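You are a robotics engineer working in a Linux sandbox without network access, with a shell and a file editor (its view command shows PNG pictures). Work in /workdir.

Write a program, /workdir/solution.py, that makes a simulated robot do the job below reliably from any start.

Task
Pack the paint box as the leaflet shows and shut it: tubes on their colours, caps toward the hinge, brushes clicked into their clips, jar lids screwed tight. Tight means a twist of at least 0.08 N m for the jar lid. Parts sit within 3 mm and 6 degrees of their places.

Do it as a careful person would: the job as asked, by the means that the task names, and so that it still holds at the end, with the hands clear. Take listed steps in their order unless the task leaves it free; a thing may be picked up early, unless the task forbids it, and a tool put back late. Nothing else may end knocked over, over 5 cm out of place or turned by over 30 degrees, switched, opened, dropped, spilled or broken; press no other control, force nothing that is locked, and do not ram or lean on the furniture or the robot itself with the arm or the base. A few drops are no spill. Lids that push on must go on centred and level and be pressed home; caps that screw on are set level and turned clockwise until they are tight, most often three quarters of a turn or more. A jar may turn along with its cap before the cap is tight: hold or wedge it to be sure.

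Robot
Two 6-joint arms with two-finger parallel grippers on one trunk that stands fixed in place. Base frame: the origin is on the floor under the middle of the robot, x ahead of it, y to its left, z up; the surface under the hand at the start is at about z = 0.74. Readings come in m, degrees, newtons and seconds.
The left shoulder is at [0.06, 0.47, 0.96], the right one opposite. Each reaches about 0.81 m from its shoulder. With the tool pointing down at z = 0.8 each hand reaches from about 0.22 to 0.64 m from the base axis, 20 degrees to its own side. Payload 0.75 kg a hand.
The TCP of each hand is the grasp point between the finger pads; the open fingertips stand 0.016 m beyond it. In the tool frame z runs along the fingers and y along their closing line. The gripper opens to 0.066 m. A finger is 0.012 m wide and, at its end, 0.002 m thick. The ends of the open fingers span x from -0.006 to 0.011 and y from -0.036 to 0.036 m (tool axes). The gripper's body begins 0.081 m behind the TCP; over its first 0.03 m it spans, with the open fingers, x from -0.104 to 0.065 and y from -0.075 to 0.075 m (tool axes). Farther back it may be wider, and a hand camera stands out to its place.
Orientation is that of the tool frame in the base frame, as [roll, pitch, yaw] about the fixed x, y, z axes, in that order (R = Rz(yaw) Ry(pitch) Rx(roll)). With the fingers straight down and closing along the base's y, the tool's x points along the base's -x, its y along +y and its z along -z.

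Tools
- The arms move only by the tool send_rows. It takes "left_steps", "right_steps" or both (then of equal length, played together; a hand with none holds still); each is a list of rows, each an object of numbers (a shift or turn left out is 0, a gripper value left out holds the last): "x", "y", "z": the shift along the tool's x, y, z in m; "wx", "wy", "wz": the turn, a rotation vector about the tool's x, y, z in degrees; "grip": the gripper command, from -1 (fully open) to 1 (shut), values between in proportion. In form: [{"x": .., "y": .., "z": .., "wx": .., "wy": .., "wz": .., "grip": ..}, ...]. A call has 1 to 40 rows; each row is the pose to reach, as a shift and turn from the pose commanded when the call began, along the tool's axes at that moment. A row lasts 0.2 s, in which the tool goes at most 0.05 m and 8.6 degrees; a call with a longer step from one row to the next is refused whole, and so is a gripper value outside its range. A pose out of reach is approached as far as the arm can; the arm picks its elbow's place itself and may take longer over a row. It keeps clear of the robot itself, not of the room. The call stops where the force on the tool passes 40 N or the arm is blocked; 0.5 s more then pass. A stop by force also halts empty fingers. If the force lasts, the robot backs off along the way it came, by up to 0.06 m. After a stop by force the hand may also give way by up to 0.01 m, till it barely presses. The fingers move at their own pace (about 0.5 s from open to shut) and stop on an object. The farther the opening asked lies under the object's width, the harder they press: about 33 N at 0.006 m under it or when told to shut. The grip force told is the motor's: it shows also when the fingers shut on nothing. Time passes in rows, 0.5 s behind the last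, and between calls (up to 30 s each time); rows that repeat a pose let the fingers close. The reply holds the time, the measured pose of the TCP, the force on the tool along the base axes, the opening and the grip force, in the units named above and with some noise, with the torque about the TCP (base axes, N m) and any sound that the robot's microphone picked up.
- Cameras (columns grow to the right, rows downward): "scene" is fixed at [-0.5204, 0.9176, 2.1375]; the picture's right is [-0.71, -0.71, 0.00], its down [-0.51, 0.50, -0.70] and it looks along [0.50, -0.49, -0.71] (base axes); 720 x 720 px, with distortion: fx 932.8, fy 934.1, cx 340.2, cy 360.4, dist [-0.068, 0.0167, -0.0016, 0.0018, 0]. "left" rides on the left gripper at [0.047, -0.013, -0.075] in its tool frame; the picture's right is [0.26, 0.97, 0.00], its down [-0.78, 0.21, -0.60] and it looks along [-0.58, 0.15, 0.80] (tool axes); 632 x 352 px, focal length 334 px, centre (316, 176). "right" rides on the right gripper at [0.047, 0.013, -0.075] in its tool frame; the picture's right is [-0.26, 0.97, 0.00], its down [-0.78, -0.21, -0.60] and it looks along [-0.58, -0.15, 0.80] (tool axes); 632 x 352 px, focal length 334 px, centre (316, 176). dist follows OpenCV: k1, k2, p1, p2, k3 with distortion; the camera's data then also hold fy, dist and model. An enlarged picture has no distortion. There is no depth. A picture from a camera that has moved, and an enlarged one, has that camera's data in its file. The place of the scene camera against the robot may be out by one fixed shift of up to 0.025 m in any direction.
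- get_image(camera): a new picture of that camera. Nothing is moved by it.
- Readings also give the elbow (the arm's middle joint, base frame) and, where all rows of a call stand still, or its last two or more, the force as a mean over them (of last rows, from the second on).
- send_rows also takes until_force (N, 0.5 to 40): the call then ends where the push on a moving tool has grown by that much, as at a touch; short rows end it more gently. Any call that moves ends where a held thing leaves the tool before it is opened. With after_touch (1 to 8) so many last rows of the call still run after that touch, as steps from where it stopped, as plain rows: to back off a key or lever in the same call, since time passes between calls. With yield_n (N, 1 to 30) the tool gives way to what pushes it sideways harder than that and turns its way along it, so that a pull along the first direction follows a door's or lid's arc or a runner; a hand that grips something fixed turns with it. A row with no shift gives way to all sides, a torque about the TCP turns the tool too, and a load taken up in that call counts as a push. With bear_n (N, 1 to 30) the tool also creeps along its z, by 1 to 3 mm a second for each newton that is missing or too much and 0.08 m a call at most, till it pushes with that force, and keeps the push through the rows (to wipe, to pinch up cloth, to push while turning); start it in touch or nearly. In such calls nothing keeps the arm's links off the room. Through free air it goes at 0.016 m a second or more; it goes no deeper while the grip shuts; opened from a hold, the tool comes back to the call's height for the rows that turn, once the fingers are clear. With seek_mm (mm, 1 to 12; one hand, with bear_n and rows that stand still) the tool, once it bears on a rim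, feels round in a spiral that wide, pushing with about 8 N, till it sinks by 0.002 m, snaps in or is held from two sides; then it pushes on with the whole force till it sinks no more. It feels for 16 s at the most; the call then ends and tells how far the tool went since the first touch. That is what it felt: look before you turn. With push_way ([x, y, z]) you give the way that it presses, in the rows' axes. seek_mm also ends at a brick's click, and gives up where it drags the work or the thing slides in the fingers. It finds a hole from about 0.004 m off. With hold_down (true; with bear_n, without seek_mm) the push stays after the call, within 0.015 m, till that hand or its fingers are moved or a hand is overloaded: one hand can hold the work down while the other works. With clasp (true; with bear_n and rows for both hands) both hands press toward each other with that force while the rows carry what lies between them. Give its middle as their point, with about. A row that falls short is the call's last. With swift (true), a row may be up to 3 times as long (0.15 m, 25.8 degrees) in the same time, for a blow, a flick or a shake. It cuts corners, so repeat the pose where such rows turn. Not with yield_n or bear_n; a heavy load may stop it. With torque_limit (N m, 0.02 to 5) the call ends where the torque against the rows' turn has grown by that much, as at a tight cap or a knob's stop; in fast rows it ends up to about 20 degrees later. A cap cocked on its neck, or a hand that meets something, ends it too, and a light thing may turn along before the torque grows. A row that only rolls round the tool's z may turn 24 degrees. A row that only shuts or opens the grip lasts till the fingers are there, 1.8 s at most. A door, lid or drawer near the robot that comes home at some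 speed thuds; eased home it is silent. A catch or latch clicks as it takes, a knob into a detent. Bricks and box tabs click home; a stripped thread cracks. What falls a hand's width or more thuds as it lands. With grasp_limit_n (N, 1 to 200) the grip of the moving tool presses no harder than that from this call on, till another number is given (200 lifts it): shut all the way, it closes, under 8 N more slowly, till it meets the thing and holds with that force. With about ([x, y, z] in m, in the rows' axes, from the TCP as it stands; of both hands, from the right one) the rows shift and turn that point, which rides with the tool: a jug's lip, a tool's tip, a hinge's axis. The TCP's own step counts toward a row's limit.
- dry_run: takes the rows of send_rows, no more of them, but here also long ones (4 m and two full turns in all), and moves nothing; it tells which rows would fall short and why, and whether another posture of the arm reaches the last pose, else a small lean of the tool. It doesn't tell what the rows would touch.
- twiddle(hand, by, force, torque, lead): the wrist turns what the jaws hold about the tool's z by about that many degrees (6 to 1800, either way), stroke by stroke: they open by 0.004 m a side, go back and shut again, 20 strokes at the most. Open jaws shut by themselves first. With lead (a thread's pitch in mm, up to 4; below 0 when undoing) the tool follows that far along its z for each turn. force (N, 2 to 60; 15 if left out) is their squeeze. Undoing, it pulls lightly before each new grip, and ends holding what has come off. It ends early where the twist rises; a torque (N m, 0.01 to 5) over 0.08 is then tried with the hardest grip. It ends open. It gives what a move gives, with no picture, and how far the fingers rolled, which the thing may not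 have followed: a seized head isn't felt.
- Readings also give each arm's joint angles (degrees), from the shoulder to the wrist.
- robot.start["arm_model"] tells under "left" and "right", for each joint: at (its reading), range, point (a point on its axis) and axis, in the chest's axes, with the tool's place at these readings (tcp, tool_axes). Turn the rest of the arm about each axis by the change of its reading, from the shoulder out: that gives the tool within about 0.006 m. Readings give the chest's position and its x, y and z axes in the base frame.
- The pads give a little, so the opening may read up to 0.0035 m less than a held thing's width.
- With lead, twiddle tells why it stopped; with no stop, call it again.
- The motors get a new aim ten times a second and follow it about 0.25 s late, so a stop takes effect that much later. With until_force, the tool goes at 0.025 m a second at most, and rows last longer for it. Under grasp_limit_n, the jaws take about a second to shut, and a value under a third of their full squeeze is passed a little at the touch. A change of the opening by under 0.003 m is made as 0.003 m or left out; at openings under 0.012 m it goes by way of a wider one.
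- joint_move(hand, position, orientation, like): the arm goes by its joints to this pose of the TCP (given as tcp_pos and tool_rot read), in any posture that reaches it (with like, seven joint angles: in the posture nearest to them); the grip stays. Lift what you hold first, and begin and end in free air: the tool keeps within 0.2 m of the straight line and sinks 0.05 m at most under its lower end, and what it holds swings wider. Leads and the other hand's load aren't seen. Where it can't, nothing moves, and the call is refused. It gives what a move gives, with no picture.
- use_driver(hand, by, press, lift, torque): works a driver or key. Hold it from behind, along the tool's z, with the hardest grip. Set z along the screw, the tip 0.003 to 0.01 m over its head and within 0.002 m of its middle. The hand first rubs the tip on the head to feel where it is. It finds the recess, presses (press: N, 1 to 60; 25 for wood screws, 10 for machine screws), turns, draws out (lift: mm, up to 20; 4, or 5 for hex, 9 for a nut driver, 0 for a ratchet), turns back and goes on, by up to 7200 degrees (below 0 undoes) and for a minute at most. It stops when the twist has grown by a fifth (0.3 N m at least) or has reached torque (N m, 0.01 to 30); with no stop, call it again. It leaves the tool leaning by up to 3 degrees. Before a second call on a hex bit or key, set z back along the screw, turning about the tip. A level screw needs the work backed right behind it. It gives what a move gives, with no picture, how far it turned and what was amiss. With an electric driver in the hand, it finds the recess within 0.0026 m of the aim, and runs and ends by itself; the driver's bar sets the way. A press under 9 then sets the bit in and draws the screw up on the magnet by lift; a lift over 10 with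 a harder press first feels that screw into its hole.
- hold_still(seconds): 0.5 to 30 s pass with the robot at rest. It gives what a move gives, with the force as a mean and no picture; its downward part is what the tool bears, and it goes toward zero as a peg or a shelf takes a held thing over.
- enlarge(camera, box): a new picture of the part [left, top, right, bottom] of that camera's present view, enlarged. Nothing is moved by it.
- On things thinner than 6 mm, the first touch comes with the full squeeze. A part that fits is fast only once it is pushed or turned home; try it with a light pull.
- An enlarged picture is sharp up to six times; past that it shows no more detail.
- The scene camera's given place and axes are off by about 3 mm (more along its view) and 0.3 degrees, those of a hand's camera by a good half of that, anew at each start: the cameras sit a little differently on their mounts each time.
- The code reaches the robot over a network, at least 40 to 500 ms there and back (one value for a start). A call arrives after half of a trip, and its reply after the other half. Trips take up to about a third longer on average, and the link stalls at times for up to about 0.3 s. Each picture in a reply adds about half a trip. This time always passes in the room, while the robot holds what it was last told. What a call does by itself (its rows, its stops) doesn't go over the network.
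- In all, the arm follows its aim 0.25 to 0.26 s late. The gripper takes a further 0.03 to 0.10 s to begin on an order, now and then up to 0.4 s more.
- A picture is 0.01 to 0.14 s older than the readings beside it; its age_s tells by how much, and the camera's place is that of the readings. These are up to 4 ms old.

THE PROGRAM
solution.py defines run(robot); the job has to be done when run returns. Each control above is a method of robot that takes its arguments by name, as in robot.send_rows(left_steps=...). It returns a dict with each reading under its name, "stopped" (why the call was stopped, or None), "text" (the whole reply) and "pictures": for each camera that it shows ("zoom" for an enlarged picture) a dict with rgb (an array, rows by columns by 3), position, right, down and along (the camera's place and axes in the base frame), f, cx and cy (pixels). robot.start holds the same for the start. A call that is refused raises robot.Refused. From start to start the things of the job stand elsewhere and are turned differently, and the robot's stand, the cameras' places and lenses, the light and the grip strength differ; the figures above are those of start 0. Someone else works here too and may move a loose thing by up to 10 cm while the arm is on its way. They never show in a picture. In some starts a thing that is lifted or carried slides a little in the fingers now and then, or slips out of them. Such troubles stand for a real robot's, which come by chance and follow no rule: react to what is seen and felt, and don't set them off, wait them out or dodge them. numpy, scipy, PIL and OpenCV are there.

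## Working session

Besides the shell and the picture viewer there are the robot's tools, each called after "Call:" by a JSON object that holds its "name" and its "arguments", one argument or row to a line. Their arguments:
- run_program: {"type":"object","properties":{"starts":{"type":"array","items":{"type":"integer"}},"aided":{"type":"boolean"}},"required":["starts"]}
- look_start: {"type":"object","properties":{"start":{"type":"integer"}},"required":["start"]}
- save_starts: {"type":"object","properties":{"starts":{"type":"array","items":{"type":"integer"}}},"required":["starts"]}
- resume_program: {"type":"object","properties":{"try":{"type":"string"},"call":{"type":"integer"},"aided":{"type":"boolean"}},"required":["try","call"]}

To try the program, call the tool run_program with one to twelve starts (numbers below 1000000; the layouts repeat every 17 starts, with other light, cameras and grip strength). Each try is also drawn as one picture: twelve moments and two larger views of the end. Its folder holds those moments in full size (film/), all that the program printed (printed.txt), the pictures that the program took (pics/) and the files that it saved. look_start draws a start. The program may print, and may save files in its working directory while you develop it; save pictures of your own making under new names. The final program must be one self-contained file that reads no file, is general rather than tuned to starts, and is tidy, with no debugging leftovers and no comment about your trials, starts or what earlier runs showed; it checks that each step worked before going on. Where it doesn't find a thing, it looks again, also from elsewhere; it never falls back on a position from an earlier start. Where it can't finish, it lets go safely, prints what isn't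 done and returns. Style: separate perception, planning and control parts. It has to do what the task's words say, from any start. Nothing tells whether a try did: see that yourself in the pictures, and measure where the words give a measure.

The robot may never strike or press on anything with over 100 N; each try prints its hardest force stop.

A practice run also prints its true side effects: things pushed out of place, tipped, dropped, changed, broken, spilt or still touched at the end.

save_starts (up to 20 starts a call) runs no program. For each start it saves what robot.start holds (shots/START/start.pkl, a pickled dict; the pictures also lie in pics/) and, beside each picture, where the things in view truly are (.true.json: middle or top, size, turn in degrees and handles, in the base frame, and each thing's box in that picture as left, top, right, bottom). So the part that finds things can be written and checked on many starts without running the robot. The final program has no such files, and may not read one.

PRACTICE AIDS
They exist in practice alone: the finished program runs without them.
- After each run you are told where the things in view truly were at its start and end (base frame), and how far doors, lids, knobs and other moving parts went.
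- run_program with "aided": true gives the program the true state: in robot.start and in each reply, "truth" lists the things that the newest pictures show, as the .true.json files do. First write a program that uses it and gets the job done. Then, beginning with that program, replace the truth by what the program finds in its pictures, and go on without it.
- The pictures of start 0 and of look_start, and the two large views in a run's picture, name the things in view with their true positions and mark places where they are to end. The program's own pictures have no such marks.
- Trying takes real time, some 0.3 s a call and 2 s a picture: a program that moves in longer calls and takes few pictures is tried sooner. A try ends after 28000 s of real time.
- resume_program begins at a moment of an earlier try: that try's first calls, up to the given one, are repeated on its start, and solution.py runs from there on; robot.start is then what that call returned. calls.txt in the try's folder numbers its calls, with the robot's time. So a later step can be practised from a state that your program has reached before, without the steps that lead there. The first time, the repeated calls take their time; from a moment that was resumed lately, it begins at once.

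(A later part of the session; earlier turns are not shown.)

```bash
cd /workdir && cat src/20_vision.py src/25_things.py
```

```text
# ======================================================================================
# Perception: pictures, and fitting shapes to them
# ======================================================================================

PALETTE = np.array(list(COLOURS.values()), float)
COLOUR = {name: index for index, name in enumerate(COLOURS)}
MOUNT = {side: pose((47.1, -12.4 * s, -75.2), turn(Z * (90 - 14.84 * s)) @ turn(X * -36.62))
         for side, s in zip(SIDES, (1, -1))}


def tint_of(rgb):
    """Two numbers for the hue and strength of a colour, and one for its brightness."""
    return np.log(rgb + 14.0) @ np.array([[0.707, 0.408, 0.333], [-0.707, 0.408, 0.333], [0, -0.816, 0.333]], rgb.dtype)


def cast_into(eye, rays, bodies):
    """Depth, colour, normal and body (-1: the table) that each ray meets first; bodies are (shape, pose)."""
    depth = np.minimum((TABLE - eye[2]) / np.minimum(rays[:, 2], -1e-6), 1e5)
    colour, body, normal = np.full(len(rays), COLOUR["table"]), np.full(len(rays), -1), np.tile(Z, (len(rays), 1))
    for index, (shape, frame) in enumerate(bodies):
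        near = np.flatnonzero(norm(np.cross(rays, frame[:3, 3] - eye)) < shape.radius)
        if len(near):
            far, paint, facing = shape.cast(apply(inverse(frame), eye), rays[near] @ frame[:3, :3])
            hit = far < depth[near]
            depth[near[hit]], colour[near[hit]], body[near[hit]] = far[hit], paint[hit], index
            normal[near[hit]] = facing[hit] @ frame[:3, :3].T
    return depth, colour, normal, body


def shaded(colour, normal):
    return PALETTE[colour] * (0.66 + 0.34 * np.clip(normal[:, 2:], 0, 1))


class View:
    """A picture with its camera's pose and a mask of the pixels that the robot doesn't hide."""

    def __init__(self, picture, camera):
        self.rgb = np.asarray(picture["rgb"], np.float32)
        self.camera, self.focal = camera, float(picture["f"])
        self.centre = np.array([picture["cx"], picture["cy"]], float) - 0.5
        self.size = np.array(self.rgb.shape[1::-1])
        self.free = np.zeros(self.rgb.shape[:2], np.uint8)
        self.free[3:-3, 3:-3] = 1
        self.gain, self.odds = np.ones(3, np.float32), None
        self.side = self.tool = self.box = None

    @property
    def eye(self):
        return self.camera[:3, 3]

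    def project(self, points):
        local = (points - self.eye) @ self.camera[:3, :3]
        return local[..., :2] / np.maximum(local[..., 2:], 3.0) * self.focal + self.centre

    def rays(self, pixels):
        return unit(np.c_[(pixels - self.centre) / self.focal, np.ones(len(pixels))] @ self.camera[:3, :3].T)

    def on_level(self, pixels, height):
        rays = self.rays(pixels)
        return self.eye + rays * ((height - self.eye[2]) / np.minimum(rays[:, 2:], -1e-3))

    def index(self, pixels):
        """Row and column of each pixel; those outside land on the masked border."""
        whole = np.clip(pixels + 0.5, 0, self.size - 1).astype(np.intp)
        return whole[..., 1], whole[..., 0]

    def shows(self, points):
        return self.free[self.index(self.project(points))] > 0

    def hide_fingers(self, tool, opening):
        for points, s in itertools.product((FINGER_LINES.reshape(-1, 3), FINGER_ROOT), (1, -1)):
            if points is not FINGER_ROOT:
                points = np.r_[points, [(19, 5, -36), (-21, 24, -40)]]
            pixels = self.project(apply(tool, (points + Y * opening / 2) * (1, s, 1)))
            outline = cv2.convexHull(pixels.astype(np.int32))
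            cv2.fillConvexPoly(self.free, outline, 0)
            cv2.polylines(self.free, [outline], True, 0, 7)

    def hide_balls(self, balls):
        depth = (balls[:, :3] - self.eye) @ self.camera[:3, 2]
        for pixel, radius, far in zip(self.project(balls[:, :3]), balls[:, 3], depth):
            if far > 60:
                cv2.circle(self.free, tuple(map(int, pixel)), int((radius + 12) * self.focal / far), 0, -1)

    def balance(self, world):
        """Takes out exposure and colour cast by the table and the wood in view."""
        pixels = grid(*(np.linspace(8, size - 8, 26) for size in self.size))
        pixels = pixels[self.free[self.index(pixels)] > 0]
        rays = self.rays(pixels)
        depth, colour, normal, _ = cast_into(self.eye, rays, world.bodies())
        known = world.on_table(self.eye + rays * depth[:, None]) & (colour <= COLOUR["floor"])
        if known.sum() >= 12:
            ratios = np.log(shaded(colour, normal) / (self.rgb[self.index(pixels)] + 1))[known]
            brightness = ratios.mean(1, keepdims=True)
            cast = np.clip(np.median(ratios - brightness, axis=0), -0.25, 0.25)
            self.gain = np.exp(np.median(brightness) + cast).astype(np.float32)

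    def likeness(self):
        """For each pixel and colour of the palette, how well they agree (0 to 1)."""
        if self.odds is None:
            tints = tint_of(cv2.GaussianBlur(self.rgb, (0, 0), 0.8) * self.gain)
            misfit = np.empty((len(PALETTE),) + self.free.shape, np.float32)
            for index, tint in enumerate(tint_of(PALETTE)):
                strength = norm(tint[:2])
                hue = unit(tint[:2] + 1e-6)
                axes = np.array([[*hue, 0], [-hue[1], hue[0], 0], [0, 0, 1]])
                spread = (0.08 + 0.17 * strength, 0.07 + 0.08 * strength, 0.45)
                misfit[index] = (((tints - tint.astype(np.float32)) @ (axes.T / spread).astype(np.float32)) ** 2).sum(2)
            self.odds = np.exp(-0.25 * (misfit - np.minimum(misfit.min(0), 8)))
        return self.odds


@dataclass
class Outline:
    """Points on the edges of a shape that should show, in its own frame, and what to expect across them."""
    points: np.ndarray
    across: np.ndarray
    contrast: np.ndarray


def outline_of(view, shape, frame, others):
    start, end, first, second = shape.edges.transpose(1, 0, 2)
    sight = apply(inverse(frame), view.eye) - start
    front, back = (sight * first).sum(1) > 0, (sight * second).sum(1) > 0
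    useful = (front != back) | (front & ((first * second).sum(1) < 0.5))
    start, end = start[useful], end[useful]
    marks = np.r_[0, np.cumsum(norm(end - start))]
    spacing = max(4 * norm(frame[:3, 3] - view.eye) / view.focal, marks[-1] / 5000)
    along = np.arange(spacing / 2, marks[-1], spacing)
    edge = np.searchsorted(marks, along) - 1
    tangent = unit(end - start)[edge]
    points = start[edge] + tangent * (along - marks[edge])[:, None]
    shown = np.flatnonzero(view.shows(apply(frame, points)))
    shown = shown[::len(shown) // 1500 + 1]
    points, tangent = points[shown], tangent[shown]

    bodies = [(shape, frame)] + others
    sight = apply(frame, points) - view.eye
    pixels = view.project(apply(frame, points))
    run = view.project(apply(frame, points + 0.1 * tangent)) - pixels
    across = unit(run[:, ::-1] * (-1, 1))
    seen = cast_into(view.eye, unit(sight), bodies)[0] > norm(sight) - 1.0
    points, pixels, across = points[seen], pixels[seen], across[seen]
    sides = [cast_into(view.eye, view.rays(pixels + s * 1.2 * across), bodies) for s in (-1, 1)]
    before, after = (shaded(colour, normal) for _, colour, normal, _ in sides)
    contrast, grey = after - before, unit(after + before)
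    telling = contrast - 0.65 * grey * (contrast * grey).sum(1, keepdims=True)
    good = ((norm(contrast) > 48) | (norm(telling) > 30)) & ((sides[0][3] == 0) | (sides[1][3] == 0))
    good &= (sides[0][1] != sides[1][1]) | (sides[0][1] == COLOUR["wood"])
    for _, colour, _, _ in sides:
        good &= ~np.isin(colour, (COLOUR["print"], COLOUR["brass"], COLOUR["brown"]))
    hue = (tint_of(after) - tint_of(before))[:, :2]
    hue = unit(hue) * (norm(hue) > 0.2)[:, None]
    return Outline(points[good], across[good], np.c_[unit(telling), hue][good])


def edge_profiles(view, pixels, across, contrast, reach):
    """The strength of the expected edge at each half pixel across it, by its contrast in colour or, where a
    shadow upsets that, in hue alone. The robot's pixels count as none."""
    offsets = np.arange(-reach - 1.5, reach + 1.6, 0.5)
    line = pixels[:, None] + across[:, None] * offsets[:, None]
    side = (across[:, ::-1] * (-1, 1))[:, None]
    colours = sum(cv2.remap(view.rgb, (line + s * side).astype(np.float32), None, cv2.INTER_LINEAR,
                            borderMode=cv2.BORDER_REPLICATE) for s in (-1.2, 0, 1.2)) * view.gain / 3
    colours = np.concatenate([colours, 55 * tint_of(colours)[..., :2]], axis=2)
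    slope = 2 * ndimage.gaussian_filter1d(colours, 1.6, axis=1, order=1, mode="nearest")
    matches = []
    for part, least in ((slice(0, 3), 0.45), (slice(3, 5), 0.8)):
        matching = (slope[..., part] * contrast[:, None, part]).sum(2)
        matches.append(matching * np.clip(matching / (norm(slope[..., part]) + 1e-6) / least, 0, 1))
    return offsets, np.maximum(*matches) * view.free[view.index(line)]


def strongest(offsets, profiles, reach):
    """Where each profile has its best peak, near ones preferred, and how strong that is."""
    inner = profiles[:, 1:-1]
    peaks = (inner >= profiles[:, :-2]) & (inner > profiles[:, 2:])
    worth = np.sqrt(np.maximum(inner, 0)) * peaks * np.exp(-0.5 * (offsets[1:-1] / reach) ** 2)
    rows, best = np.arange(len(profiles)), worth.argmax(1) + 1
    before, peak, after = (profiles[rows, best + step] for step in (-1, 0, 1))
    finer = 0.25 * (before - after) / np.minimum(before - 2 * peak + after, -1e-6)
    return offsets[best] + np.clip(finer, -0.3, 0.3), peak * (worth.max(1) > 0)


def edge_rates(view, frame, points, across):
    """How many pixels each edge point goes across its edge for a unit of each of the six motions."""
    local = apply(inverse(view.camera) @ frame, points)
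    push = np.c_[across, -(across * local[:, :2]).sum(1) / local[:, 2]] * view.focal / local[:, 2:]
    push = push @ view.camera[:3, :3].T @ frame[:3, :3]
    return np.c_[push, np.radians(np.cross(points, push))]


def firm_rates(view, frame, outline):
    """The edge rates, but an edge that runs almost along x or y tells nothing of the place along that axis."""
    rates = edge_rates(view, frame, outline.points, outline.across)
    rates[:, :2] *= np.abs(rates[:, :2]) > 0.13 * norm(rates[:, :3])[:, None]
    return rates


@dataclass
class Fit:
    """A pose found in a picture, the share and number of edge points that support it, and its covariance."""
    pose: np.ndarray
    support: float = 0.0
    count: int = 0
    spread: np.ndarray = None


def best_shift(view, frame, outline, slack):
    """The shift along x and y and the turn about z, within the slack, that best lines the edges up."""
    rates = firm_rates(view, frame, outline)[:, [0, 1, 5]]
    typical = np.percentile(np.abs(rates), 97, axis=0) + 1e-6
    tries = grid(*(np.linspace(-far, far, 2 * int(min(far * rate / 1.5, most)) + 1) * (far * rate >= 1.5)
                   for far, rate, most in zip(slack, typical, (12, 12, 5))))
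    pick = slice(None, None, len(rates) // 300 + 1)
    moves = tries @ rates[pick].T
    reach = min(math.ceil(np.abs(moves).max()), 70)
    pixels = view.project(apply(frame, outline.points[pick]))
    offsets, profiles = edge_profiles(view, pixels, outline.across[pick], outline.contrast[pick], reach)
    worth = ndimage.gaussian_filter1d(ndimage.maximum_filter1d(np.tanh(profiles / 12), 3, axis=1), 2, axis=1)
    columns = np.clip(np.round((moves - offsets[0]) * 2).astype(int), 0, len(offsets) - 1)
    scores = worth[np.arange(len(worth)), columns].mean(1) - 0.02 * ((tries / (np.array(slack) + 1e-6)) ** 2).sum(1)
    x, y, yaw = tries[scores.argmax()]
    return frame @ level_pose(x, y, 0, yaw)


def spread_of(sigmas, axes=np.eye(3)):
    """The covariance of shifts along and turns about the given axes."""
    both = np.kron(np.eye(2), axes)
    return both @ np.diag(np.square(sigmas)) @ both.T


def fit_edges(view, shape, guess, spread, others=(), slack=None):
    """Fits a shape's edges. The spread is the covariance of the guess, in the shape's own axes."""
    frame, others, prior = guess, list(others), np.linalg.inv(spread)
    outline = outline_of(view, shape, frame, others)
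    if slack is not None and len(outline.points) >= 8:
        frame = best_shift(view, frame, outline, slack)
    for reach, afresh in ((7, slack is not None), (4, False), (3, True), (2, False)):
        if afresh:
            outline = outline_of(view, shape, frame, others)
        if len(outline.points) < 8:
            return Fit(guess)
        pixels = view.project(apply(frame, outline.points))
        offsets, strength = strongest(*edge_profiles(view, pixels, outline.across, outline.contrast, reach), reach)
        found = pixels + outline.across * offsets[:, None]
        trust = np.clip((strength - 2) / 6, 0, 1) * min(1.0, 150 / len(pixels)) / 1.5
        for _ in range(4):
            miss = ((found - view.project(apply(frame, outline.points))) * outline.across).sum(1)
            rates = firm_rates(view, frame, outline)
            weighted = rates.T * trust / (1 + (miss / (0.35 * reach)) ** 2)
            weight = weighted @ rates
            frame = frame @ motion(np.linalg.solve(weight + prior, weighted @ miss - prior @ six_of(inverse(guess) @ frame)))
    return Fit(frame, float(np.mean((np.abs(miss) < 1.6) & (strength > 3))), len(miss), np.linalg.inv(weight + prior))


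def fit_mount(picture, side, opening):
    """The pose of a hand's camera in the tool frame, from the outlines of its fingers, and the share that agree."""
    view = View(picture, MOUNT[side])
    points, ways = [], []
    for s, ((start, end), span) in itertools.product((1, -1), zip(FINGER_LINES, ((0.06, 0.42), (0.05, 0.7), (0.25, 0.75)))):
        shares = np.linspace(*span, 20 if span[0] < 0.2 else 8)[:, None]
        points.append((start + shares * (end - start) + Y * opening / 2) * (1, s, 1))
        run = np.diff(view.project(points[-1][[0, -1]]), axis=0)[0]
        way = unit(run[::-1] * (-1, 1))
        inside = view.project(np.array([0, s * (opening / 2 + 7), -8]))
        ways.append(np.tile(way * np.sign(way @ (view.project(points[-1][0]) - inside)), (len(shares), 1)))
    points, ways, frame = np.concatenate(points), np.concatenate(ways), np.eye(4)
    view.rgb = np.minimum(view.rgb, 130)
    for reach in (24, 16, 9, 5, 3):
        pixels = view.project(apply(frame, points))
        offsets, profiles = edge_profiles(view, pixels, ways, np.tile((0.577, 0.577, 0.577, 0, 0), (len(points), 1)), reach)
        behind = view.rgb[view.index(pixels[:, None] + ways[:, None] * (offsets[:, None] - 4))].mean(2)
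        offsets, strength = strongest(offsets, profiles * (behind < 85), reach)
        found = pixels + ways * offsets[:, None]
        for _ in range(5):
            miss = ((found - view.project(apply(frame, points))) * ways).sum(1)
            rates = edge_rates(view, frame, points, ways)[:, :3]
            weighted = rates.T * (strength > 4) / (1 + (miss / (0.2 * reach)) ** 2)
            frame = shifted(frame, np.linalg.solve(weighted @ rates + 0.3 * np.eye(3), weighted @ miss - 0.3 * frame[:3, 3]))
    return inverse(frame) @ MOUNT[side], float(np.mean((np.abs(miss) < 0.8) & (strength > 4)))


@dataclass(eq=False)
class Thing:
    """Something on the table. Its pose is None till it is found; doubt is how far off that pose may be."""
    kind: str
    colour: str
    shape: Shape
    height: float
    period: float
    steps: tuple
    pose: np.ndarray = None
    doubt: float = math.inf
    last: np.ndarray = None
    seat: np.ndarray = None
    in_box: np.ndarray = None
    placings: int = 0
    packed: bool = False
    strokes: int = 0
    tight: bool = False

    def __str__(self):
        return f"{self.colour} {self.kind}" if self.kind in ("tube", "brush") else self.kind


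def new_thing(kind, colour=None):
    """A thing with the height of its middle over what it lies on, its symmetry and its search steps."""
    if kind == "tube":
        return Thing(kind, colour, tube_shape(colour), 9.3, 360, (3.5, 5, 10))
    if kind == "brush":
        return Thing(kind, colour, brush_shape(colour), BRUSH_RADIUS[colour], 360, (7, 2.5, 3))
    return Thing(kind, *{"jar": ("amber", JAR, 18, 90, (4, 4, 15)), "tin": ("metal", TIN, 19, 180, (4, 4, 15)),
                         "lid": ("black", LID, 5, 1, (3, 3, 1)), "rest": ("white", REST, 0, 180, (5, 5, 6)),
                         "box": ("wood", OPEN_BOX, 0, 360, (12, 12, 8))}[kind])


SCATTER = (np.arange(1, 601)[:, None] * np.array([0.8191725, 0.6710436, 0.5497005])) % 1


def colour_scores(view, thing, frame, shifts, others):
    """How well the picture's colours fit the thing at each shift, and what share of it shows there."""
    shape, own = thing.shape, COLOUR[thing.colour]
    low, high = shape.corners.min(0), shape.corners.max(0)
    rim = np.array([1, 1, 0]) * max(6.0, 0.25 * shape.half[:2].min())
    aims = apply(frame, low - rim + SCATTER[:600 if shape.radius > 80 else 300] * (high - low + 2 * rim))
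    rays = unit(aims - view.eye)
    depth, colour, _, body = cast_into(view.eye, rays, [(shape, frame)])
    points = np.where(body[:, None] == 0, view.eye + rays * depth[:, None], aims)
    whole = ((body == 0) & (colour != COLOUR["print"])).sum()
    far, behind, _, _ = cast_into(view.eye, rays, others)
    keep = (colour != COLOUR["print"]) & (far > norm(points - view.eye) - 4)
    points, colour, behind, inside = points[keep], colour[keep], behind[keep], body[keep] == 0
    rows, columns = view.index(view.project(points.astype(np.float32) + shifts[:, None]))
    free = view.free[rows, columns]
    odds = view.likeness()[np.where(inside, colour, own), rows, columns] * free

    def mean(values, weights, doubt):
        return values @ weights / (free @ weights + doubt * weights.sum() + 1e-6)
    within = mean(odds, inside / np.sqrt(np.bincount(colour, minlength=len(COLOURS))[colour] + 4.0), 0.06)
    within *= np.clip(mean(odds, 1.0 * (inside & (colour == own)), 0.02) / 0.55, 0, 1)
    spill = mean(odds + 0.1 * free, 1.0 * (~inside & (behind != own)), 0)
    bare = 1 - mean(free - view.likeness()[COLOUR["table"], rows, columns] * free,
                    1.0 * (~inside & (behind == COLOUR["table"])), 0.1)
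    return within * (1.08 - 0.8 * spill) * np.clip(0.3 + 1.4 * bare, 0, 1), free @ (1.0 * inside) / max(whole, 1)


def colour_score(view, thing, frame, others):
    (score,), (share,) = colour_scores(view, thing, frame, np.zeros((1, 3)), others)
    return score, share


def match_colours(view, thing, frame, reach, others=(), finer=1.0):
    """The best pose within reach (x, y, turn) of the frame by colours alone, with its score."""
    best = (0.0, frame)
    axes = [np.arange(-(far // step), far // step + 1) * step for far, step in zip(reach, np.array(thing.steps) * finer)]
    for yaw in axes[2][np.abs(axes[2]) <= thing.period / 2]:
        turned = frame @ level_pose(0, 0, 0, yaw)
        shifts = (grid(*axes[:2]) @ turned[:3, :2].T).astype(np.float32)
        scores, shares = colour_scores(view, thing, turned, shifts, list(others))
        scores = scores * np.clip(0.3 + 1.2 * shares, 0, 1)
        if scores.max() > best[0]:
            best = (float(scores.max()), shifted(turned, shifts[scores.argmax()]))
    return best


def label_roll(view, frame):
    """How far a tube has rolled, by the side on which its label differs from the bare ring next to it;
    None if the label doesn't show."""
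    frame, angles = levelled(frame), np.arange(-64, 65, 4.0)
    normals = np.sin(np.radians(angles))[:, None, None] * X + np.cos(np.radians(angles))[:, None, None] * Z
    points = apply(frame, 9.5 * normals + np.outer(np.r_[1.5, 2.5, 3.5, 9:26], Y))
    facing = ((normals @ frame[:3, :3].T) * unit(view.eye - points)).sum(2) > 0.25
    shown = (view.shows(points) & facing).all(1)
    tints = tint_of(cv2.remap(view.rgb, view.project(points).astype(np.float32), None, cv2.INTER_LINEAR))
    marked = norm(tints[:, 3:] - tints[:, :3].mean(1, keepdims=True)).mean(1) * shown
    worth = ndimage.uniform_filter1d(marked, 9, mode="constant")
    if worth.max() < 0.12 or shown[np.abs(angles) <= 36].mean() < 0.85:
        return None
    return float(np.average(angles, weights=marked ** 2 * (np.abs(angles - angles[worth.argmax()]) <= 24)))


CELL = 4.0
CELLS = grid(np.arange(196, 840, CELL), np.arange(-720, 720, CELL)).reshape(161, 360, 2)


def at_level(places, height):
    return np.concatenate([places, np.full(places.shape[:-1] + (1,), height)], axis=-1)


def seeds_for(view, thing, cells, level, count, amid):
    """Up to so many places among the given cells that show the thing's colour best, amid another colour."""
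    rows, columns = view.index(view.project(at_level(CELLS, level + thing.shape.half[2] * 0.7)))
    free = view.free[rows, columns].astype(np.float32)
    odds, ground = view.likeness()[[COLOUR[thing.colour], COLOUR[amid]]][:, rows, columns] * free
    blur = (4 if thing.kind == "brush" else 8) / CELL
    worth = ndimage.gaussian_filter(odds * cells, blur, mode="constant")
    worth -= 0.8 * ndimage.gaussian_filter(odds, 4 * blur, mode="nearest")
    worth *= np.clip(3 * ndimage.gaussian_filter(ground, 7) / (ndimage.gaussian_filter(free, 7) + 0.01), 0, 1)
    seeds = []
    while len(seeds) < count and worth.max() > 0.12:
        seeds.append(CELLS[np.unravel_index(worth.argmax(), worth.shape)])
        worth[norm(CELLS - seeds[-1]) < min(60, thing.shape.radius * 1.2)] = 0
    return seeds


def search(view, thing, cells, level, others=(), count=4, amid="table"):
    """Likely poses of the thing with its middle at that level, the best first, with their scores."""
    found = []
    reach = np.maximum(thing.shape.half[:2] * 0.85, thing.steps[:2])
    for seed in seeds_for(view, thing, cells, level, count, amid):
        score, frame = match_colours(view, thing, level_pose(*seed, level, 0), (*reach, 180), others)
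        if score > 0.12:
            found.append(match_colours(view, thing, frame, 1.01 * np.array(thing.steps), others, 1 / 3))
    return sorted(found, key=lambda entry: -entry[0])


def footprint_distance(shape, frame, places):
    """How far places (x, y) lie outside the rectangle under a shape; negative inside."""
    corners = shape.corners @ (turn(-Z * yaw_of(frame)) @ frame[:3, :3]).T
    low, high = corners.min(0)[:2], corners.max(0)[:2]
    local = (places - frame[:2, 3]) @ turn(Z * yaw_of(frame))[:2, :2]
    beyond = np.maximum(low - local, local - high)
    return norm(np.maximum(beyond, 0)) + np.minimum(beyond.max(-1), 0)
```

```bash
cd /workdir && sed -n 1,290p src/30_world.py
```

```text
class Calibration:
    """How the arms truly lie against their readings, learnt from pictures of the box, and the box's place.

    For each arm the state holds joint offsets, a shift of its base and an offset of its tool.
    """
    ARM = {"left": slice(0, 15), "right": slice(15, 30)}
    BOX = slice(30, 33)

    def __init__(self):
        self.state = np.zeros(33)
        self.spread = np.diag(np.square(([1.5] * 6 + [1, 1, 2] + [0.7] * 3 + [0.25] * 3) * 2 + [30, 30, 5]))
        self.mount = dict(MOUNT)

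    @property
    def box(self):
        x, y, yaw = self.state[self.BOX]
        return level_pose(x, y, TABLE, yaw)

    def tool(self, side, joints, state=None):
        """The true pose of the tool at these read joints."""
        errors = (self.state if state is None else state)[self.ARM[side]]
        return shifted(tool_at(side, joints + errors[:6]), errors[6:9]) @ motion(errors[9:])

    def joints(self, side, tool):
        """The read joints at which the tool truly has this pose."""
        errors = self.state[self.ARM[side]]
        joints = joints_at(side, shifted(tool @ inverse(motion(errors[9:])), -errors[6:9]))
        return joints - errors[:6]

    def put_box(self, frame, shift, angle):
        self.state[self.BOX] = *frame[:2, 3], yaw_of(frame)
        self.spread[self.BOX] = self.spread[:, self.BOX] = 0
        self.loosen_box(shift, angle)

    def loosen_box(self, shift, angle):
        self.spread[self.BOX, self.BOX] += np.diag(np.square([shift, shift, angle]))

    def rates(self, side, joints):
        """The box's pose in the tool frame, and how it changes with the state."""
        def seen(state):
            x, y, yaw = state[self.BOX]
            return inverse(self.tool(side, joints, state)) @ level_pose(x, y, TABLE, yaw)
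        now, rates = seen(self.state), np.zeros((6, 33))
        for k in np.r_[self.ARM[side], self.BOX]:
            rates[:, k] = six_of(inverse(now) @ seen(self.state + 0.01 * np.eye(33)[k])) / 0.01
        return now, rates

    def noise(self, side, rates):
        at_tool = rates[:, self.ARM[side]][:, 9:]
        return at_tool @ spread_of([0.35] * 3 + [0.1] * 3) @ at_tool.T

    def box_spread(self, side, joints):
        """The covariance, in the box's axes, of where that hand will see the box."""
        _, rates = self.rates(side, joints)
        return rates @ self.spread @ rates.T + self.noise(side, rates)

    def learn(self, side, joints, fit):
        """Takes in a sight of the box, unless it is at odds with what is known."""
        seen, before = inverse(self.tool(side, joints)) @ fit.pose, self.state
        for _ in range(3):
            expected, rates = self.rates(side, joints)
            surprise = six_of(inverse(expected) @ seen) + rates @ (self.state - before)
            weight = np.linalg.inv(rates @ self.spread @ rates.T + self.noise(side, rates) + 2 * fit.spread)
            gain = self.spread @ rates.T @ weight
            self.state = before + gain @ surprise
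        if surprise @ weight @ surprise > 30:
            self.state = before
            return False
        self.spread = self.spread - gain @ rates @ self.spread
        self.spread = (self.spread + self.spread.T) / 2
        return True


class World:
    """What is known of the table and the things on it."""

    def __init__(self):
        self.calibration = Calibration()
        self.box, self.rest = new_thing("box"), new_thing("rest")
        self.cover = COVER_OPEN
        self.tubes = [new_thing("tube", colour) for colour in TUBE_COLOURS]
        self.brushes = [new_thing("brush", colour) for colour in BRUSH_RADIUS]
        self.tin = new_thing("tin")
        self.jars = [new_thing("jar"), new_thing("jar")]
        self.lids = [new_thing("lid"), new_thing("lid")]
        self.parts = self.tubes + self.brushes + [self.tin] + self.jars + self.lids
        for tube, x in zip(self.tubes, SLOT_X):
            tube.seat = pose((x, -50.8, 17.5))
        for brush, y in zip(self.brushes, CLIP_Y):
            brush.seat = pose((-27, y, 21 + BRUSH_RADIUS[brush.colour]))
        for part, (x, y, _) in zip(self.jars + [self.tin], POCKETS):
            part.seat = pose((x, y, FLOOR + part.height))
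        for lid, (x, y, _) in zip(self.lids, POCKETS):
            lid.seat = pose((x, y, LID_TIGHT + THREAD_LENGTH))
        self.clear = np.zeros(CELLS.shape[:2], bool)
        self.clutter = ~self.clear
        self.edge, self.sightings = 215.0, np.zeros((2, len(CELLS)))
        self.unseen = self.on_table(CELLS).astype(float)

    def on_table(self, points, margin=0.0):
        """Whether points lie over the part of the table that the arms can work on, or within a margin of it."""
        x, y = points[..., 0], points[..., 1]
        return (x > self.edge - margin) & (x < max(730.0, self.edge + 440) + margin) & (np.abs(y) < 620 + margin)

    def note_table(self, shown, bare):
        """The table's near edge is the nearest row of cells in which a good share has shown its colour."""
        self.sightings += np.array([shown, bare])[..., np.abs(CELLS[0, :, 1]) < 600].sum(2)
        rows = ndimage.binary_opening(self.sightings[1] > 0.25 * self.sightings[0] + 10, np.ones(6))
        if rows.any():
            self.edge = CELLS[rows.argmax(), 0, 0]
        if self.sightings[0, max(rows.argmax() - 5, 0)] > 60:
            self.unseen[CELLS[..., 0] < self.edge + 10] = 0
        self.mark_clear(bare | (footprint_distance(OPEN_BOX, self.box.pose, CELLS) < 50))

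    def put_box(self, frame):
        self.box.pose = frame
        for part in self.parts:
            if part.in_box is not None:
                part.pose = frame @ part.in_box

    def put(self, thing, frame, doubt=math.inf):
        """Notes a thing's pose (None: it is lost). What lies in the box moves with it from then on."""
        thing.last = thing.last if thing.pose is None else thing.pose
        thing.pose, thing.doubt, thing.in_box = frame, doubt, None
        thing.packed &= frame is not None
        if frame is not None and (np.abs(apply(inverse(self.box.pose), frame[:3, 3])[:2]) < BOX_HALF).all():
            thing.in_box = inverse(self.box.pose) @ frame
        elif doubt < 15:
            near = footprint_distance(thing.shape, frame, CELLS) < 24
            self.unseen[near] = 0
            self.mark_clear(near)

    def put_in_hand(self, thing, frame):
        thing.pose, thing.doubt, thing.in_box, thing.packed, thing.strokes = frame, math.inf, None, False, 0

    def mark_clear(self, cells):
        """Clutter is what has never been seen to be bare table or to lie by a known thing."""
        self.clear |= cells
        self.clutter = ndimage.binary_opening(~self.clear & (CELLS[..., 0] > self.edge + 20), np.ones((7, 7)))

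    def put_rest(self):
        """The rest lies under the brushes, with the middle one over its middle."""
        frames = np.array([brush.pose for brush in self.brushes if brush.doubt < 15])
        if len(frames) == 3 and all(norm(frames[:, :3, 3] - frames[:, :3, 3].mean(0)) < 45):
            self.put(self.rest, level_pose(*frames[:, :2, 3].mean(0), TABLE, yaw_of(frames.sum(0))), 5)

    def places_beside(self, thing, level):
        """For a brush, the free notches of the rest beside another brush that lies on it."""
        lying = [brush.pose for brush in self.brushes if brush.pose is not None and brush.in_box is None]
        if thing.kind != "brush" or not lying:
            return []
        places = [levelled(lying[0] @ pose(Y * 33.3 * notch), level) for notch in (1, -1, 2, -2)]
        return [place for place in places if all(gap(place, other)[0] > 20 for other in lying)]

    def level_of(self, thing, frame):
        """The height of a thing's middle by what it lies on at that place; None if it is astray in the box."""
        place = apply(inverse(self.box.pose), frame[:3, 3])
        if (np.abs(place[:2]) < BOX_HALF).all():
            seated = norm((place - thing.seat[:3, 3])[:2]) < 7 and not (thing.kind in POCKETED and tilt_of(frame) > 10)
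            lowest = thing.seat[2, 3] - THREAD_LENGTH * (thing.kind == "lid")
            return TABLE + np.clip(place[2], lowest, thing.seat[2, 3]) if seated else None
        on_rest = self.rest.pose is None or footprint_distance(REST, self.rest.pose, frame[:2, 3]) < 0
        return TABLE + thing.height + REST_HEIGHT * (thing.kind == "brush" and on_rest)

    def with_box_at(self, frame):
        """A copy of the world in which the box stands elsewhere, and nothing lies there before it."""
        other = copy.copy(self)
        other.box, other.rest, *other.parts = map(copy.copy, [self.box, self.rest] + self.parts)
        other.put_box(frame)
        for part in other.known(other.rest):
            if part.in_box is None and footprint_distance(BOX, frame, part.pose[:2, 3]) < 25:
                part.pose = None
        return other

    def known(self, *skipped):
        return [thing for thing in [self.rest] + self.parts if thing.pose is not None and thing not in skipped]

    def twins_of(self, thing):
        return [other for other in self.known(thing) if (other.kind, other.colour) == (thing.kind, thing.colour)]

    def cousins_of(self, thing):
        """The parts that differ from a thing only by their colour."""
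        return [other for other in self.parts if other.kind == thing.kind and other.colour != thing.colour]

    def bodies(self, *skipped):
        """The shape and pose of all that is known."""
        bodies = [(thing.shape, thing.pose) for thing in self.known(*skipped)]
        if self.box.pose is not None:
            bodies.append((COVER, self.box.pose @ cover_at(self.cover)))
            if self.box not in skipped:
                bodies.append((BOX, self.box.pose))
        return bodies


def in_seat(thing):
    """Whether a thing has been seen in its seat: with room to spare at first, within bounds after many placings."""
    if thing.in_box is None or thing.doubt > 8:
        return False
    off = inverse(thing.seat) @ thing.in_box
    x, y, z = off[:3, 3]
    if thing.kind == "lid":
        return math.hypot(x, y) < 3 and z < 5
    if thing.kind == "tube":
        y = np.clip(y, *TUBE_PLAY)
    distance, angle, tilt = (2.6, 4.5, 6) if thing.placings < 4 else (3.2, 6, 45)
    return math.hypot(x, y) < distance and z < 3 and abs(wrap(yaw_of(off), thing.period)) < angle and tilt_of(off) < tilt


def in_slot(thing):
    """Whether a thing is a tube that lies in its own slot, be it rolled to one side or tipped on to its flat end."""
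    if thing.kind != "tube" or thing.in_box is None:
        return False
    off = inverse(thing.seat) @ thing.in_box
    return norm(off[:3, 3]) < 7 and abs(yaw_of(off)) < 10


def is_cocked(thing):
    """Whether a thing is a lid that has slid to one side on its jar's neck, where it lies tilted."""
    if thing.kind != "lid" or thing.in_box is None:
        return False
    return 3 <= norm((thing.in_box - thing.seat)[:2, 3]) < 9 and thing.in_box[2, 3] > RIM


def over_jar(world, lid):
    """A lid's pose if it were level on its jar, which has a little play in its pocket."""
    off = np.clip(lid.in_box[:2, 3] - lid.seat[:2, 3], -0.6, 0.6)
    return world.box.pose @ level_pose(*(lid.seat[:2, 3] + off), lid.in_box[2, 3], yaw_of(lid.in_box))


class Eyes:
    """Takes pictures and keeps the world up to date from them."""

    def __init__(self, link, world):
        self.link, self.world, self.calibration = link, world, world.calibration
        self.masks, self.scene_shift = {}, np.zeros(3)
        self.sighting, self.hands_saw_box = None, False

    def robot_balls(self, side):
        return whole_arm_balls(side, self.link.joints(side), self.link.opening(side))

    def overview(self):
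        picture = self.link.start["pictures"]["scene"]
        return View(picture, camera_of(picture))

    def share_hidden(self, side, joints):
        """How much of the table's middle an arm at these joints would hide from the fixed camera."""
        view = self.overview()
        view.hide_balls(whole_arm_balls(side, joints, WIDE))
        return 1 - view.shows(grid(np.arange(260, 700, 30), np.arange(-210, 280, 30), (TABLE, TABLE + 120))).mean()

    def calibrate_mount(self, side):
        picture = self.link.picture(side)
        mount, agreement = fit_mount(picture, side, self.link.opening(side))
        self.calibration.mount[side] = mount if agreement > 0.5 else MOUNT[side]
        self.masks[side] = View(picture, self.calibration.mount[side])
        self.masks[side].hide_fingers(np.eye(4), WIDE)
        return agreement > 0.8

    def hand_view(self, side):
        tool = self.calibration.tool(side, self.link.joints(side))
        view = View(self.link.picture(side), tool @ self.calibration.mount[side])
        view.side, view.tool = side, tool
        view.hide_fingers(tool, self.link.opening(side))
        view.hide_balls(self.robot_balls(SIDES[side == "left"]))
        view.balance(self.world)
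        return view

    def scene_view(self, middle, radius):
        """An enlarged picture, from the fixed camera, of the table round a place."""
        overview = self.overview()
        ring = np.array([(radius * math.cos(a), radius * math.sin(a), z) for a in np.arange(8) * np.pi / 4 for z in (0, 150)])
        pixels = overview.project(ring + (*middle[:2], TABLE))
        size = min(np.ptp(pixels, axis=0).max(), overview.size.min())
        corner = np.clip((pixels.min(0) + pixels.max(0) - size) / 2, 0, overview.size - size)
        picture = self.link.enlarged("scene", np.r_[corner, corner + size])
        view = View(picture, shifted(camera_of(picture), self.scene_shift))
        for side in SIDES:
            view.hide_balls(self.robot_balls(side))
        view.balance(self.world)
        return view

    def spot_box(self, guess):
        """The box's pose as the fixed camera has it, sought ever farther from the guess; None if it isn't seen."""
        world = self.world
        shape = OPEN_BOX if world.cover else SHUT_BOX
        searches = [(level_pose(470, 0, TABLE, 0), 430, (270, 270, 180))]
        if guess is not None:
            searches[:0] = [(guess, 300, (0, 0, 0)), (guess, 300, (125, 125, 40))]
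```

```bash
cd /workdir && sed -n 290,543p src/30_world.py
```

```text
            searches[:0] = [(guess, 300, (0, 0, 0)), (guess, 300, (125, 125, 40))]
        view = None
        for frame, radius, reach in searches:
            if view is None or radius > 300:
                view = self.scene_view(frame[:3, 3], radius)
            if any(reach):
                model = dataclasses.replace(world.box, shape=shape)
                _, frame = match_colours(view, model, frame, reach, finer=1.5)
                _, frame = match_colours(view, model, frame, (19, 19, 13), finer=0.5)
            contents = [(part.shape, frame @ part.in_box) for part in world.parts if part.in_box is not None]
            fit = fit_edges(view, shape, frame, spread_of((15, 15, 1, 0.4, 0.4, 5)), contents, (12, 12, 5))
            stands = not any(reach) and is_near(frame, fit.pose, 4, 1.3)
            if fit.support > (0.55 if stands else 0.7) and fit.count > 60:
                return levelled(fit.pose, TABLE)
        return None

    def find_box(self, side=None, guess=None):
        """Checks the box's place with the fixed camera, and tells whether it has been moved. Where an arm hides it,
        the hand of the given side looks instead; with a guess, that hand is taken to hold the box.

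        While the box stays put, the fixed camera's pose is shifted till it has the box where the hands have it.
        """
        world = self.world
        frame = self.spot_box(world.box.pose if guess is None else guess)
        if frame is None:
            before, self.sighting = world.box.pose, None
            if side is None or not (self.see_box(self.hand_view(side)) if guess is None else self.follow_box(side, guess)):
                raise Trouble("the box is not to be seen")
            return not is_near(before, world.box.pose, 4, 1.3)
        moved = not any(known is not None and is_near(known, frame, 4, 1.3) for known in (self.sighting, world.box.pose))
        if moved:
            self.calibration.put_box(frame, *((3, 0.7) if self.scene_shift.any() else (18, 1.5)))
            world.put_box(self.calibration.box)
            world.mark_clear(footprint_distance(OPEN_BOX, frame, CELLS) < 20)
            self.sighting = frame
        elif self.hands_saw_box:
            shift = world.box.pose[:3, 3] - frame[:3, 3]
            self.scene_shift, self.sighting = self.scene_shift + shift, shifted(frame, shift)
        self.hands_saw_box = False
        return moved

    def follow_box(self, side, guess):
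        """Whether the hand that holds the box finds it in its own view, turned about the fingertips from the guess."""
        view, world = self.hand_view(side), self.world
        tips, fits = apply(view.tool, PAD), []
        for angle in range(-21, 22, 6):
            frame = level_pose(*tips, angle) @ pose(-tips) @ guess
            others = world.with_box_at(frame)
            fits.append(fit_edges(view, BOX, frame, spread_of((6, 6, 2, 1, 1, 4)), others.bodies(others.box), (8, 8, 3)))
        fit = max(fits, key=lambda fit: fit.support * (fit.count >= 50))
        if fit.support < 0.66 or fit.count < 50:
            return False
        self.calibration.put_box(fit.pose, 3, 0.7)
        world.put_box(self.calibration.box)
        return True

    def see_cover(self):
        """Notes whether the box's lid is open or down."""
        world = self.world
        view = self.scene_view(world.box.pose[:3, 3], 300)

        def support(angle):
            frame = world.box.pose @ cover_at(angle)
            return fit_edges(view, COVER, frame, spread_of((3, 3, 3, 1, 1, 1)), [(BOX, world.box.pose)]).support
        world.cover = max((COVER_OPEN, 0.0), key=support)

    def see_box(self, view):
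        """Whether the box is found in a hand's view; then view.box is its pose as this view has it."""
        world, calibration, joints = self.world, self.calibration, self.link.joints(view.side)
        spread, guess = calibration.box_spread(view.side, joints), calibration.box
        reach = 3 * np.sqrt(np.diag(spread))[[0, 1, 5]]
        if max(reach[:2]) > 12 or reach[2] > 5:
            others = [(part.shape, part.pose) for part in world.known() if part.in_box is None]
            _, guess = match_colours(view, world.box, guess, reach, others)
            _, guess = match_colours(view, world.box, guess, (12.1, 12.1, 8.1), others, 1 / 3)
        fit = fit_edges(view, BOX, guess, 3 * spread + spread_of((1.5, 1.5, 0.5, 0.15, 0.15, 0.4)),
                        world.bodies(world.box), np.clip(reach, (2.5, 2.5, 1), (9, 9, 4)))
        if fit.support < 0.66 or fit.count < 50:
            return False
        if not calibration.learn(view.side, joints, fit):
            calibration.loosen_box(10, 3)
            if not calibration.learn(view.side, joints, fit):
                return False
        world.put_box(calibration.box)
        self.hands_saw_box = True
        tool = calibration.tool(view.side, joints)
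        view.box = tool @ inverse(view.tool) @ fit.pose
        view.tool, view.camera = tool, tool @ calibration.mount[view.side]
        return True

    def rate(self, view, thing, guess, spread, slack):
        """How well edges and colours agree on the thing near the guess (0 if they don't), and its pose."""
        others = self.world.bodies(thing)
        fit = fit_edges(view, thing.shape, guess, spread, others, slack)
        score, share = colour_score(view, thing, fit.pose, others)
        good = (fit.count >= 14 and share > 0.3 and fit.support > 0.6 and score > 0.25
                and all(gap(twin.pose, fit.pose)[0] > 20 for twin in self.world.twins_of(thing))
                and all(colour_score(view, other, fit.pose, others)[0] < score for other in self.world.cousins_of(thing)))
        return (fit.support + score + 0.25 * min(share - 0.8, 0)) * good, fit.pose

    def confirm(self, view, thing, guess, spread, slack, least=1.15):
        """The thing's pose near the guess, or None. It may lie the other way round, and a tube may have rolled."""
        rating, frame = self.rate(view, thing, guess, spread, slack)
        if thing.period == 360 and 0 < rating < 1.6:
            other_rating, other = self.rate(view, thing, frame @ HALF_TURN, spread, slack)
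            if other_rating > rating + 0.15 * (thing.in_box is not None):
                rating, frame = other_rating, other
        if thing.kind == "tube" and norm(guess[:3, 3] - view.eye) < (260 if rating else 320):
            rating, frame = self.best_roll(view, thing, frame if rating else guess, spread, slack)
        return frame if rating > least else None

    def best_roll(self, view, tube, frame, spread, slack):
        """Rates a tube on each of the sides that it can rest on, and picks one by its outline and its label."""
        fits = [self.rate(view, tube, rolled(levelled(frame), roll), spread, slack) for roll in RESTING_ROLLS]
        rating, tipped = self.rate(view, tube, levelled(frame) @ TIPPED, spread, slack)
        fits.append((max(rating - 0.12, 0), tipped))
        label = label_roll(view, max(fits, key=first_of)[1])
        likely, weight = (roll_of(frame), 0.1) if label is None else (np.clip(label, -30, 30), 0.3)
        return max(fits, key=lambda fit: fit[0] - weight * ((roll_of(fit[1]) - likely) / 30) ** 2 - 9 * (fit[0] == 0))

    def share_shown(self, view, thing, frame):
        return colour_score(view, thing, frame, self.world.bodies(thing))[1]

    def still_shows(self, view, thing):
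        """Whether a thing's colours show at its known pose, though its edges may not."""
        score, share = colour_score(view, thing, thing.pose, self.world.bodies(thing))
        return score > 0.42 and share > 0.4

    def doubt_in(self, view, thing, frame):
        """How far off a pose found in this view may be; a thing that is partly hidden may be misread."""
        far = norm(frame[:3, 3] - view.eye)
        hidden = max(0.0, 0.85 - self.share_shown(view, thing, frame))
        return (12.0 if view.side is None else 1.0 + far / 80) + hidden * (far > 220) * 90

    def see(self, view, thing):
        """Whether the thing is found at or near its known pose, which is then brought up to date."""
        guess, level = thing.pose, self.world.level_of(thing, thing.pose)
        turns = 8 if thing.period > 1 else 0.1
        if level is None:
            spread = spread_of((8, 8, 2, 3, 3, turns))
        else:
            rise = 1.5 if thing.kind == "lid" and thing.in_box is not None else 0.1
            roll = min(RESTING_ROLLS, key=lambda roll: abs(roll - roll_of(guess))) * (thing.kind == "tube")
            guess, spread = rolled(levelled(guess, level), roll), spread_of((8, 8, rise, 0.2, 0.2, turns))
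        slack = (5, 5, 5 * (thing.period > 1))
        frame = self.confirm(view, thing, guess, spread, slack) if thing.doubt < 8 else None
        if frame is None:
            reach = 14 + 1.5 * min(thing.doubt, 30)
            _, guess = match_colours(view, thing, guess, (reach, reach, 16), self.world.bodies(thing))
            frame = self.confirm(view, thing, guess, spread, slack)
        if frame is not None:
            self.world.put(thing, frame, self.doubt_in(view, thing, frame))
        return frame is not None

    def seek(self, view, thing):
        """Whether the thing is found anywhere on the table in this view."""
        world = self.world
        covered = OPEN_BOX if thing.kind == "brush" else BOX
        cells = world.on_table(CELLS, 30) & (footprint_distance(covered, world.box.pose, CELLS) > 0)
        rivals = [other for other in world.known(thing) if "brush" not in (other.kind, thing.kind)]
        for other in rivals:
            cells &= footprint_distance(other.shape, other.pose, CELLS) > 0
        if view.side is not None:
            cells &= norm(at_level(CELLS, TABLE) - view.eye) < 620
        spread = spread_of((8, 8, 0.5, 0.3, 0.3, 8 if thing.period > 1 else 0.1))
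        level = TABLE + thing.height + REST_HEIGHT * (thing.kind == "brush")
        likely = [guess for score, guess in search(view, thing, cells, level, world.bodies(thing)) if score > 0.33]
        for guess in world.places_beside(thing, level) + likely:
            guess = pose(view.on_level(view.project(guess[None, :3, 3]), world.level_of(thing, guess) or level)[0],
                         guess[:3, :3])
            frame = self.confirm(view, thing, guess, spread, (4, 4, 5 * (thing.period > 1)), 1.3)
            if frame is None or footprint_distance(covered, world.box.pose, frame[:2, 3]) < 0:
                continue
            if all(footprint_distance(other.shape, other.pose, frame[:2, 3]) > 4 for other in rivals):
                world.put(thing, frame, self.doubt_in(view, thing, frame))
                return True
        return False

    def seek_in_box(self, view, thing):
        """Whether the thing is found in its seat, or astray in or on the box."""
        world, spread = self.world, spread_of((8, 8, 6, 10, 10, 8 if thing.period > 1 else 0.1))
        slack, others = (4, 4, 5 * (thing.period > 1)), self.world.bodies(thing)
        guesses = [(1.0, world.box.pose @ thing.seat)]
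        cells = footprint_distance(BOX_HULL, world.box.pose, CELLS) < 10
        for rise in (12, 30):
            guesses += search(view, thing, cells, TABLE + rise + thing.height, others, 3, "floor")
        ratings = [self.rate(view, thing, guess, spread, slack) for score, guess in guesses if score > 0.33]
        rating, frame = max(ratings, key=first_of)
        if rating < 1.5:
            return False
        world.put(thing, frame, 12)
        return True

    def see_bare_table(self, view):
        """Notes where the table is bare; gives the cells that the view shows and those of them that are bare."""
        points, box = at_level(CELLS, TABLE), self.world.box.pose
        rows, columns = view.index(view.project(points))
        shown = (view.free[rows, columns] > 0) & (norm(points - view.eye) < (750 if view.side else math.inf))
        hiding = [(BOX_HULL, box), (COVER_HULL, box @ cover_at(self.world.cover))]
        shown[shown] = cast_into(view.eye, unit(points[shown] - view.eye), hiding)[3] < 0
        bare = shown & (view.likeness()[COLOUR["table"], rows, columns] > 0.4)
        self.world.note_table(shown, bare)
        return shown, bare

    def take_stock(self, view):
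        """Looks for everything in a view from high up. Small patches amid bare table stay worth another look."""
        world = self.world
        if view.side is not None:
            self.see_box(view)
        shown, bare = self.see_bare_table(view)
        for thing in world.parts:
            if thing.pose is None:
                self.seek(view, thing)
            elif thing.in_box is None and thing.doubt > 12 and self.doubt_in(view, thing, thing.pose) < thing.doubt:
                if not self.see(view, thing):
                    world.put(thing, None)
                    self.seek(view, thing)
        if world.rest.pose is None:
            world.put_rest()
        inner = ndimage.binary_erosion(shown, iterations=4)
        world.unseen[inner] *= np.where(ndimage.binary_closing(bare, iterations=10), 0.6, 0.04)[inner]
        world.unseen[ndimage.binary_erosion(bare, iterations=2)] = 0

    def finds_seated(self, view, part):
        """Whether a part is seen where it belongs; if not, its known pose stays as it was."""
        before = copy.copy(part)
        if part.in_box is not None and self.share_shown(view, part, part.pose) > 0.5 and self.see(view, part) and in_seat(part):
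            return True
        part.pose, part.in_box, part.doubt = before.pose, before.in_box, before.doubt
        return False

    def is_down(self, view, lid):
        """Whether a lid is seen at the lower end of its jar's thread."""
        guess = view.box @ shifted(lid.seat, -Z * THREAD_LENGTH / 2)
        fit = fit_edges(view, lid.shape, guess, spread_of((0.4, 0.4, 4, 0.2, 0.2, 0.1)), self.world.bodies(lid))
        return fit.support > 0.6 and apply(inverse(view.box), fit.pose[:3, 3])[2] < LID_TIGHT + 1.5

    def see_held(self, view, thing, held):
        """The pose of a held thing in the tool frame, starting from the one expected; None if it doesn't show."""
        guess, others = view.tool @ held, self.world.bodies(thing)
        axes, slack = held[:3, :3].T, np.abs(held[:3, :3].T @ (7, 0, 0)) * (1, 1, 0)
        if thing.period == 1:
            slack = (4, 4, 0)
        deep = 0.4 if thing.kind == "brush" else 1.5
        cases = (((1.5, 0.5, 0.4, 0.2, 0.2, 0.7), None, 0), ((5, 0.5, deep, 0.2, 0.6, 0.7), slack, 0.015),
                 ((5, 0.7, 2, 0.5, 5, 2), slack, 0.1))
        fits = [fit_edges(view, thing.shape, guess, spread_of(sigmas, axes), others, shifts) for sigmas, shifts, _ in cases]
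        fit = fits[np.argmax([fit.support - handicap for fit, (_, _, handicap) in zip(fits, cases)])]
        return inverse(view.tool) @ fit.pose if fit.support > 0.55 and fit.count >= 12 else None


def camera_of(picture):
    axes = Rotation.from_matrix(np.c_[picture["right"], picture["down"], picture["along"]]).as_matrix()
    return pose(1000 * np.array(picture["position"]), axes)
```

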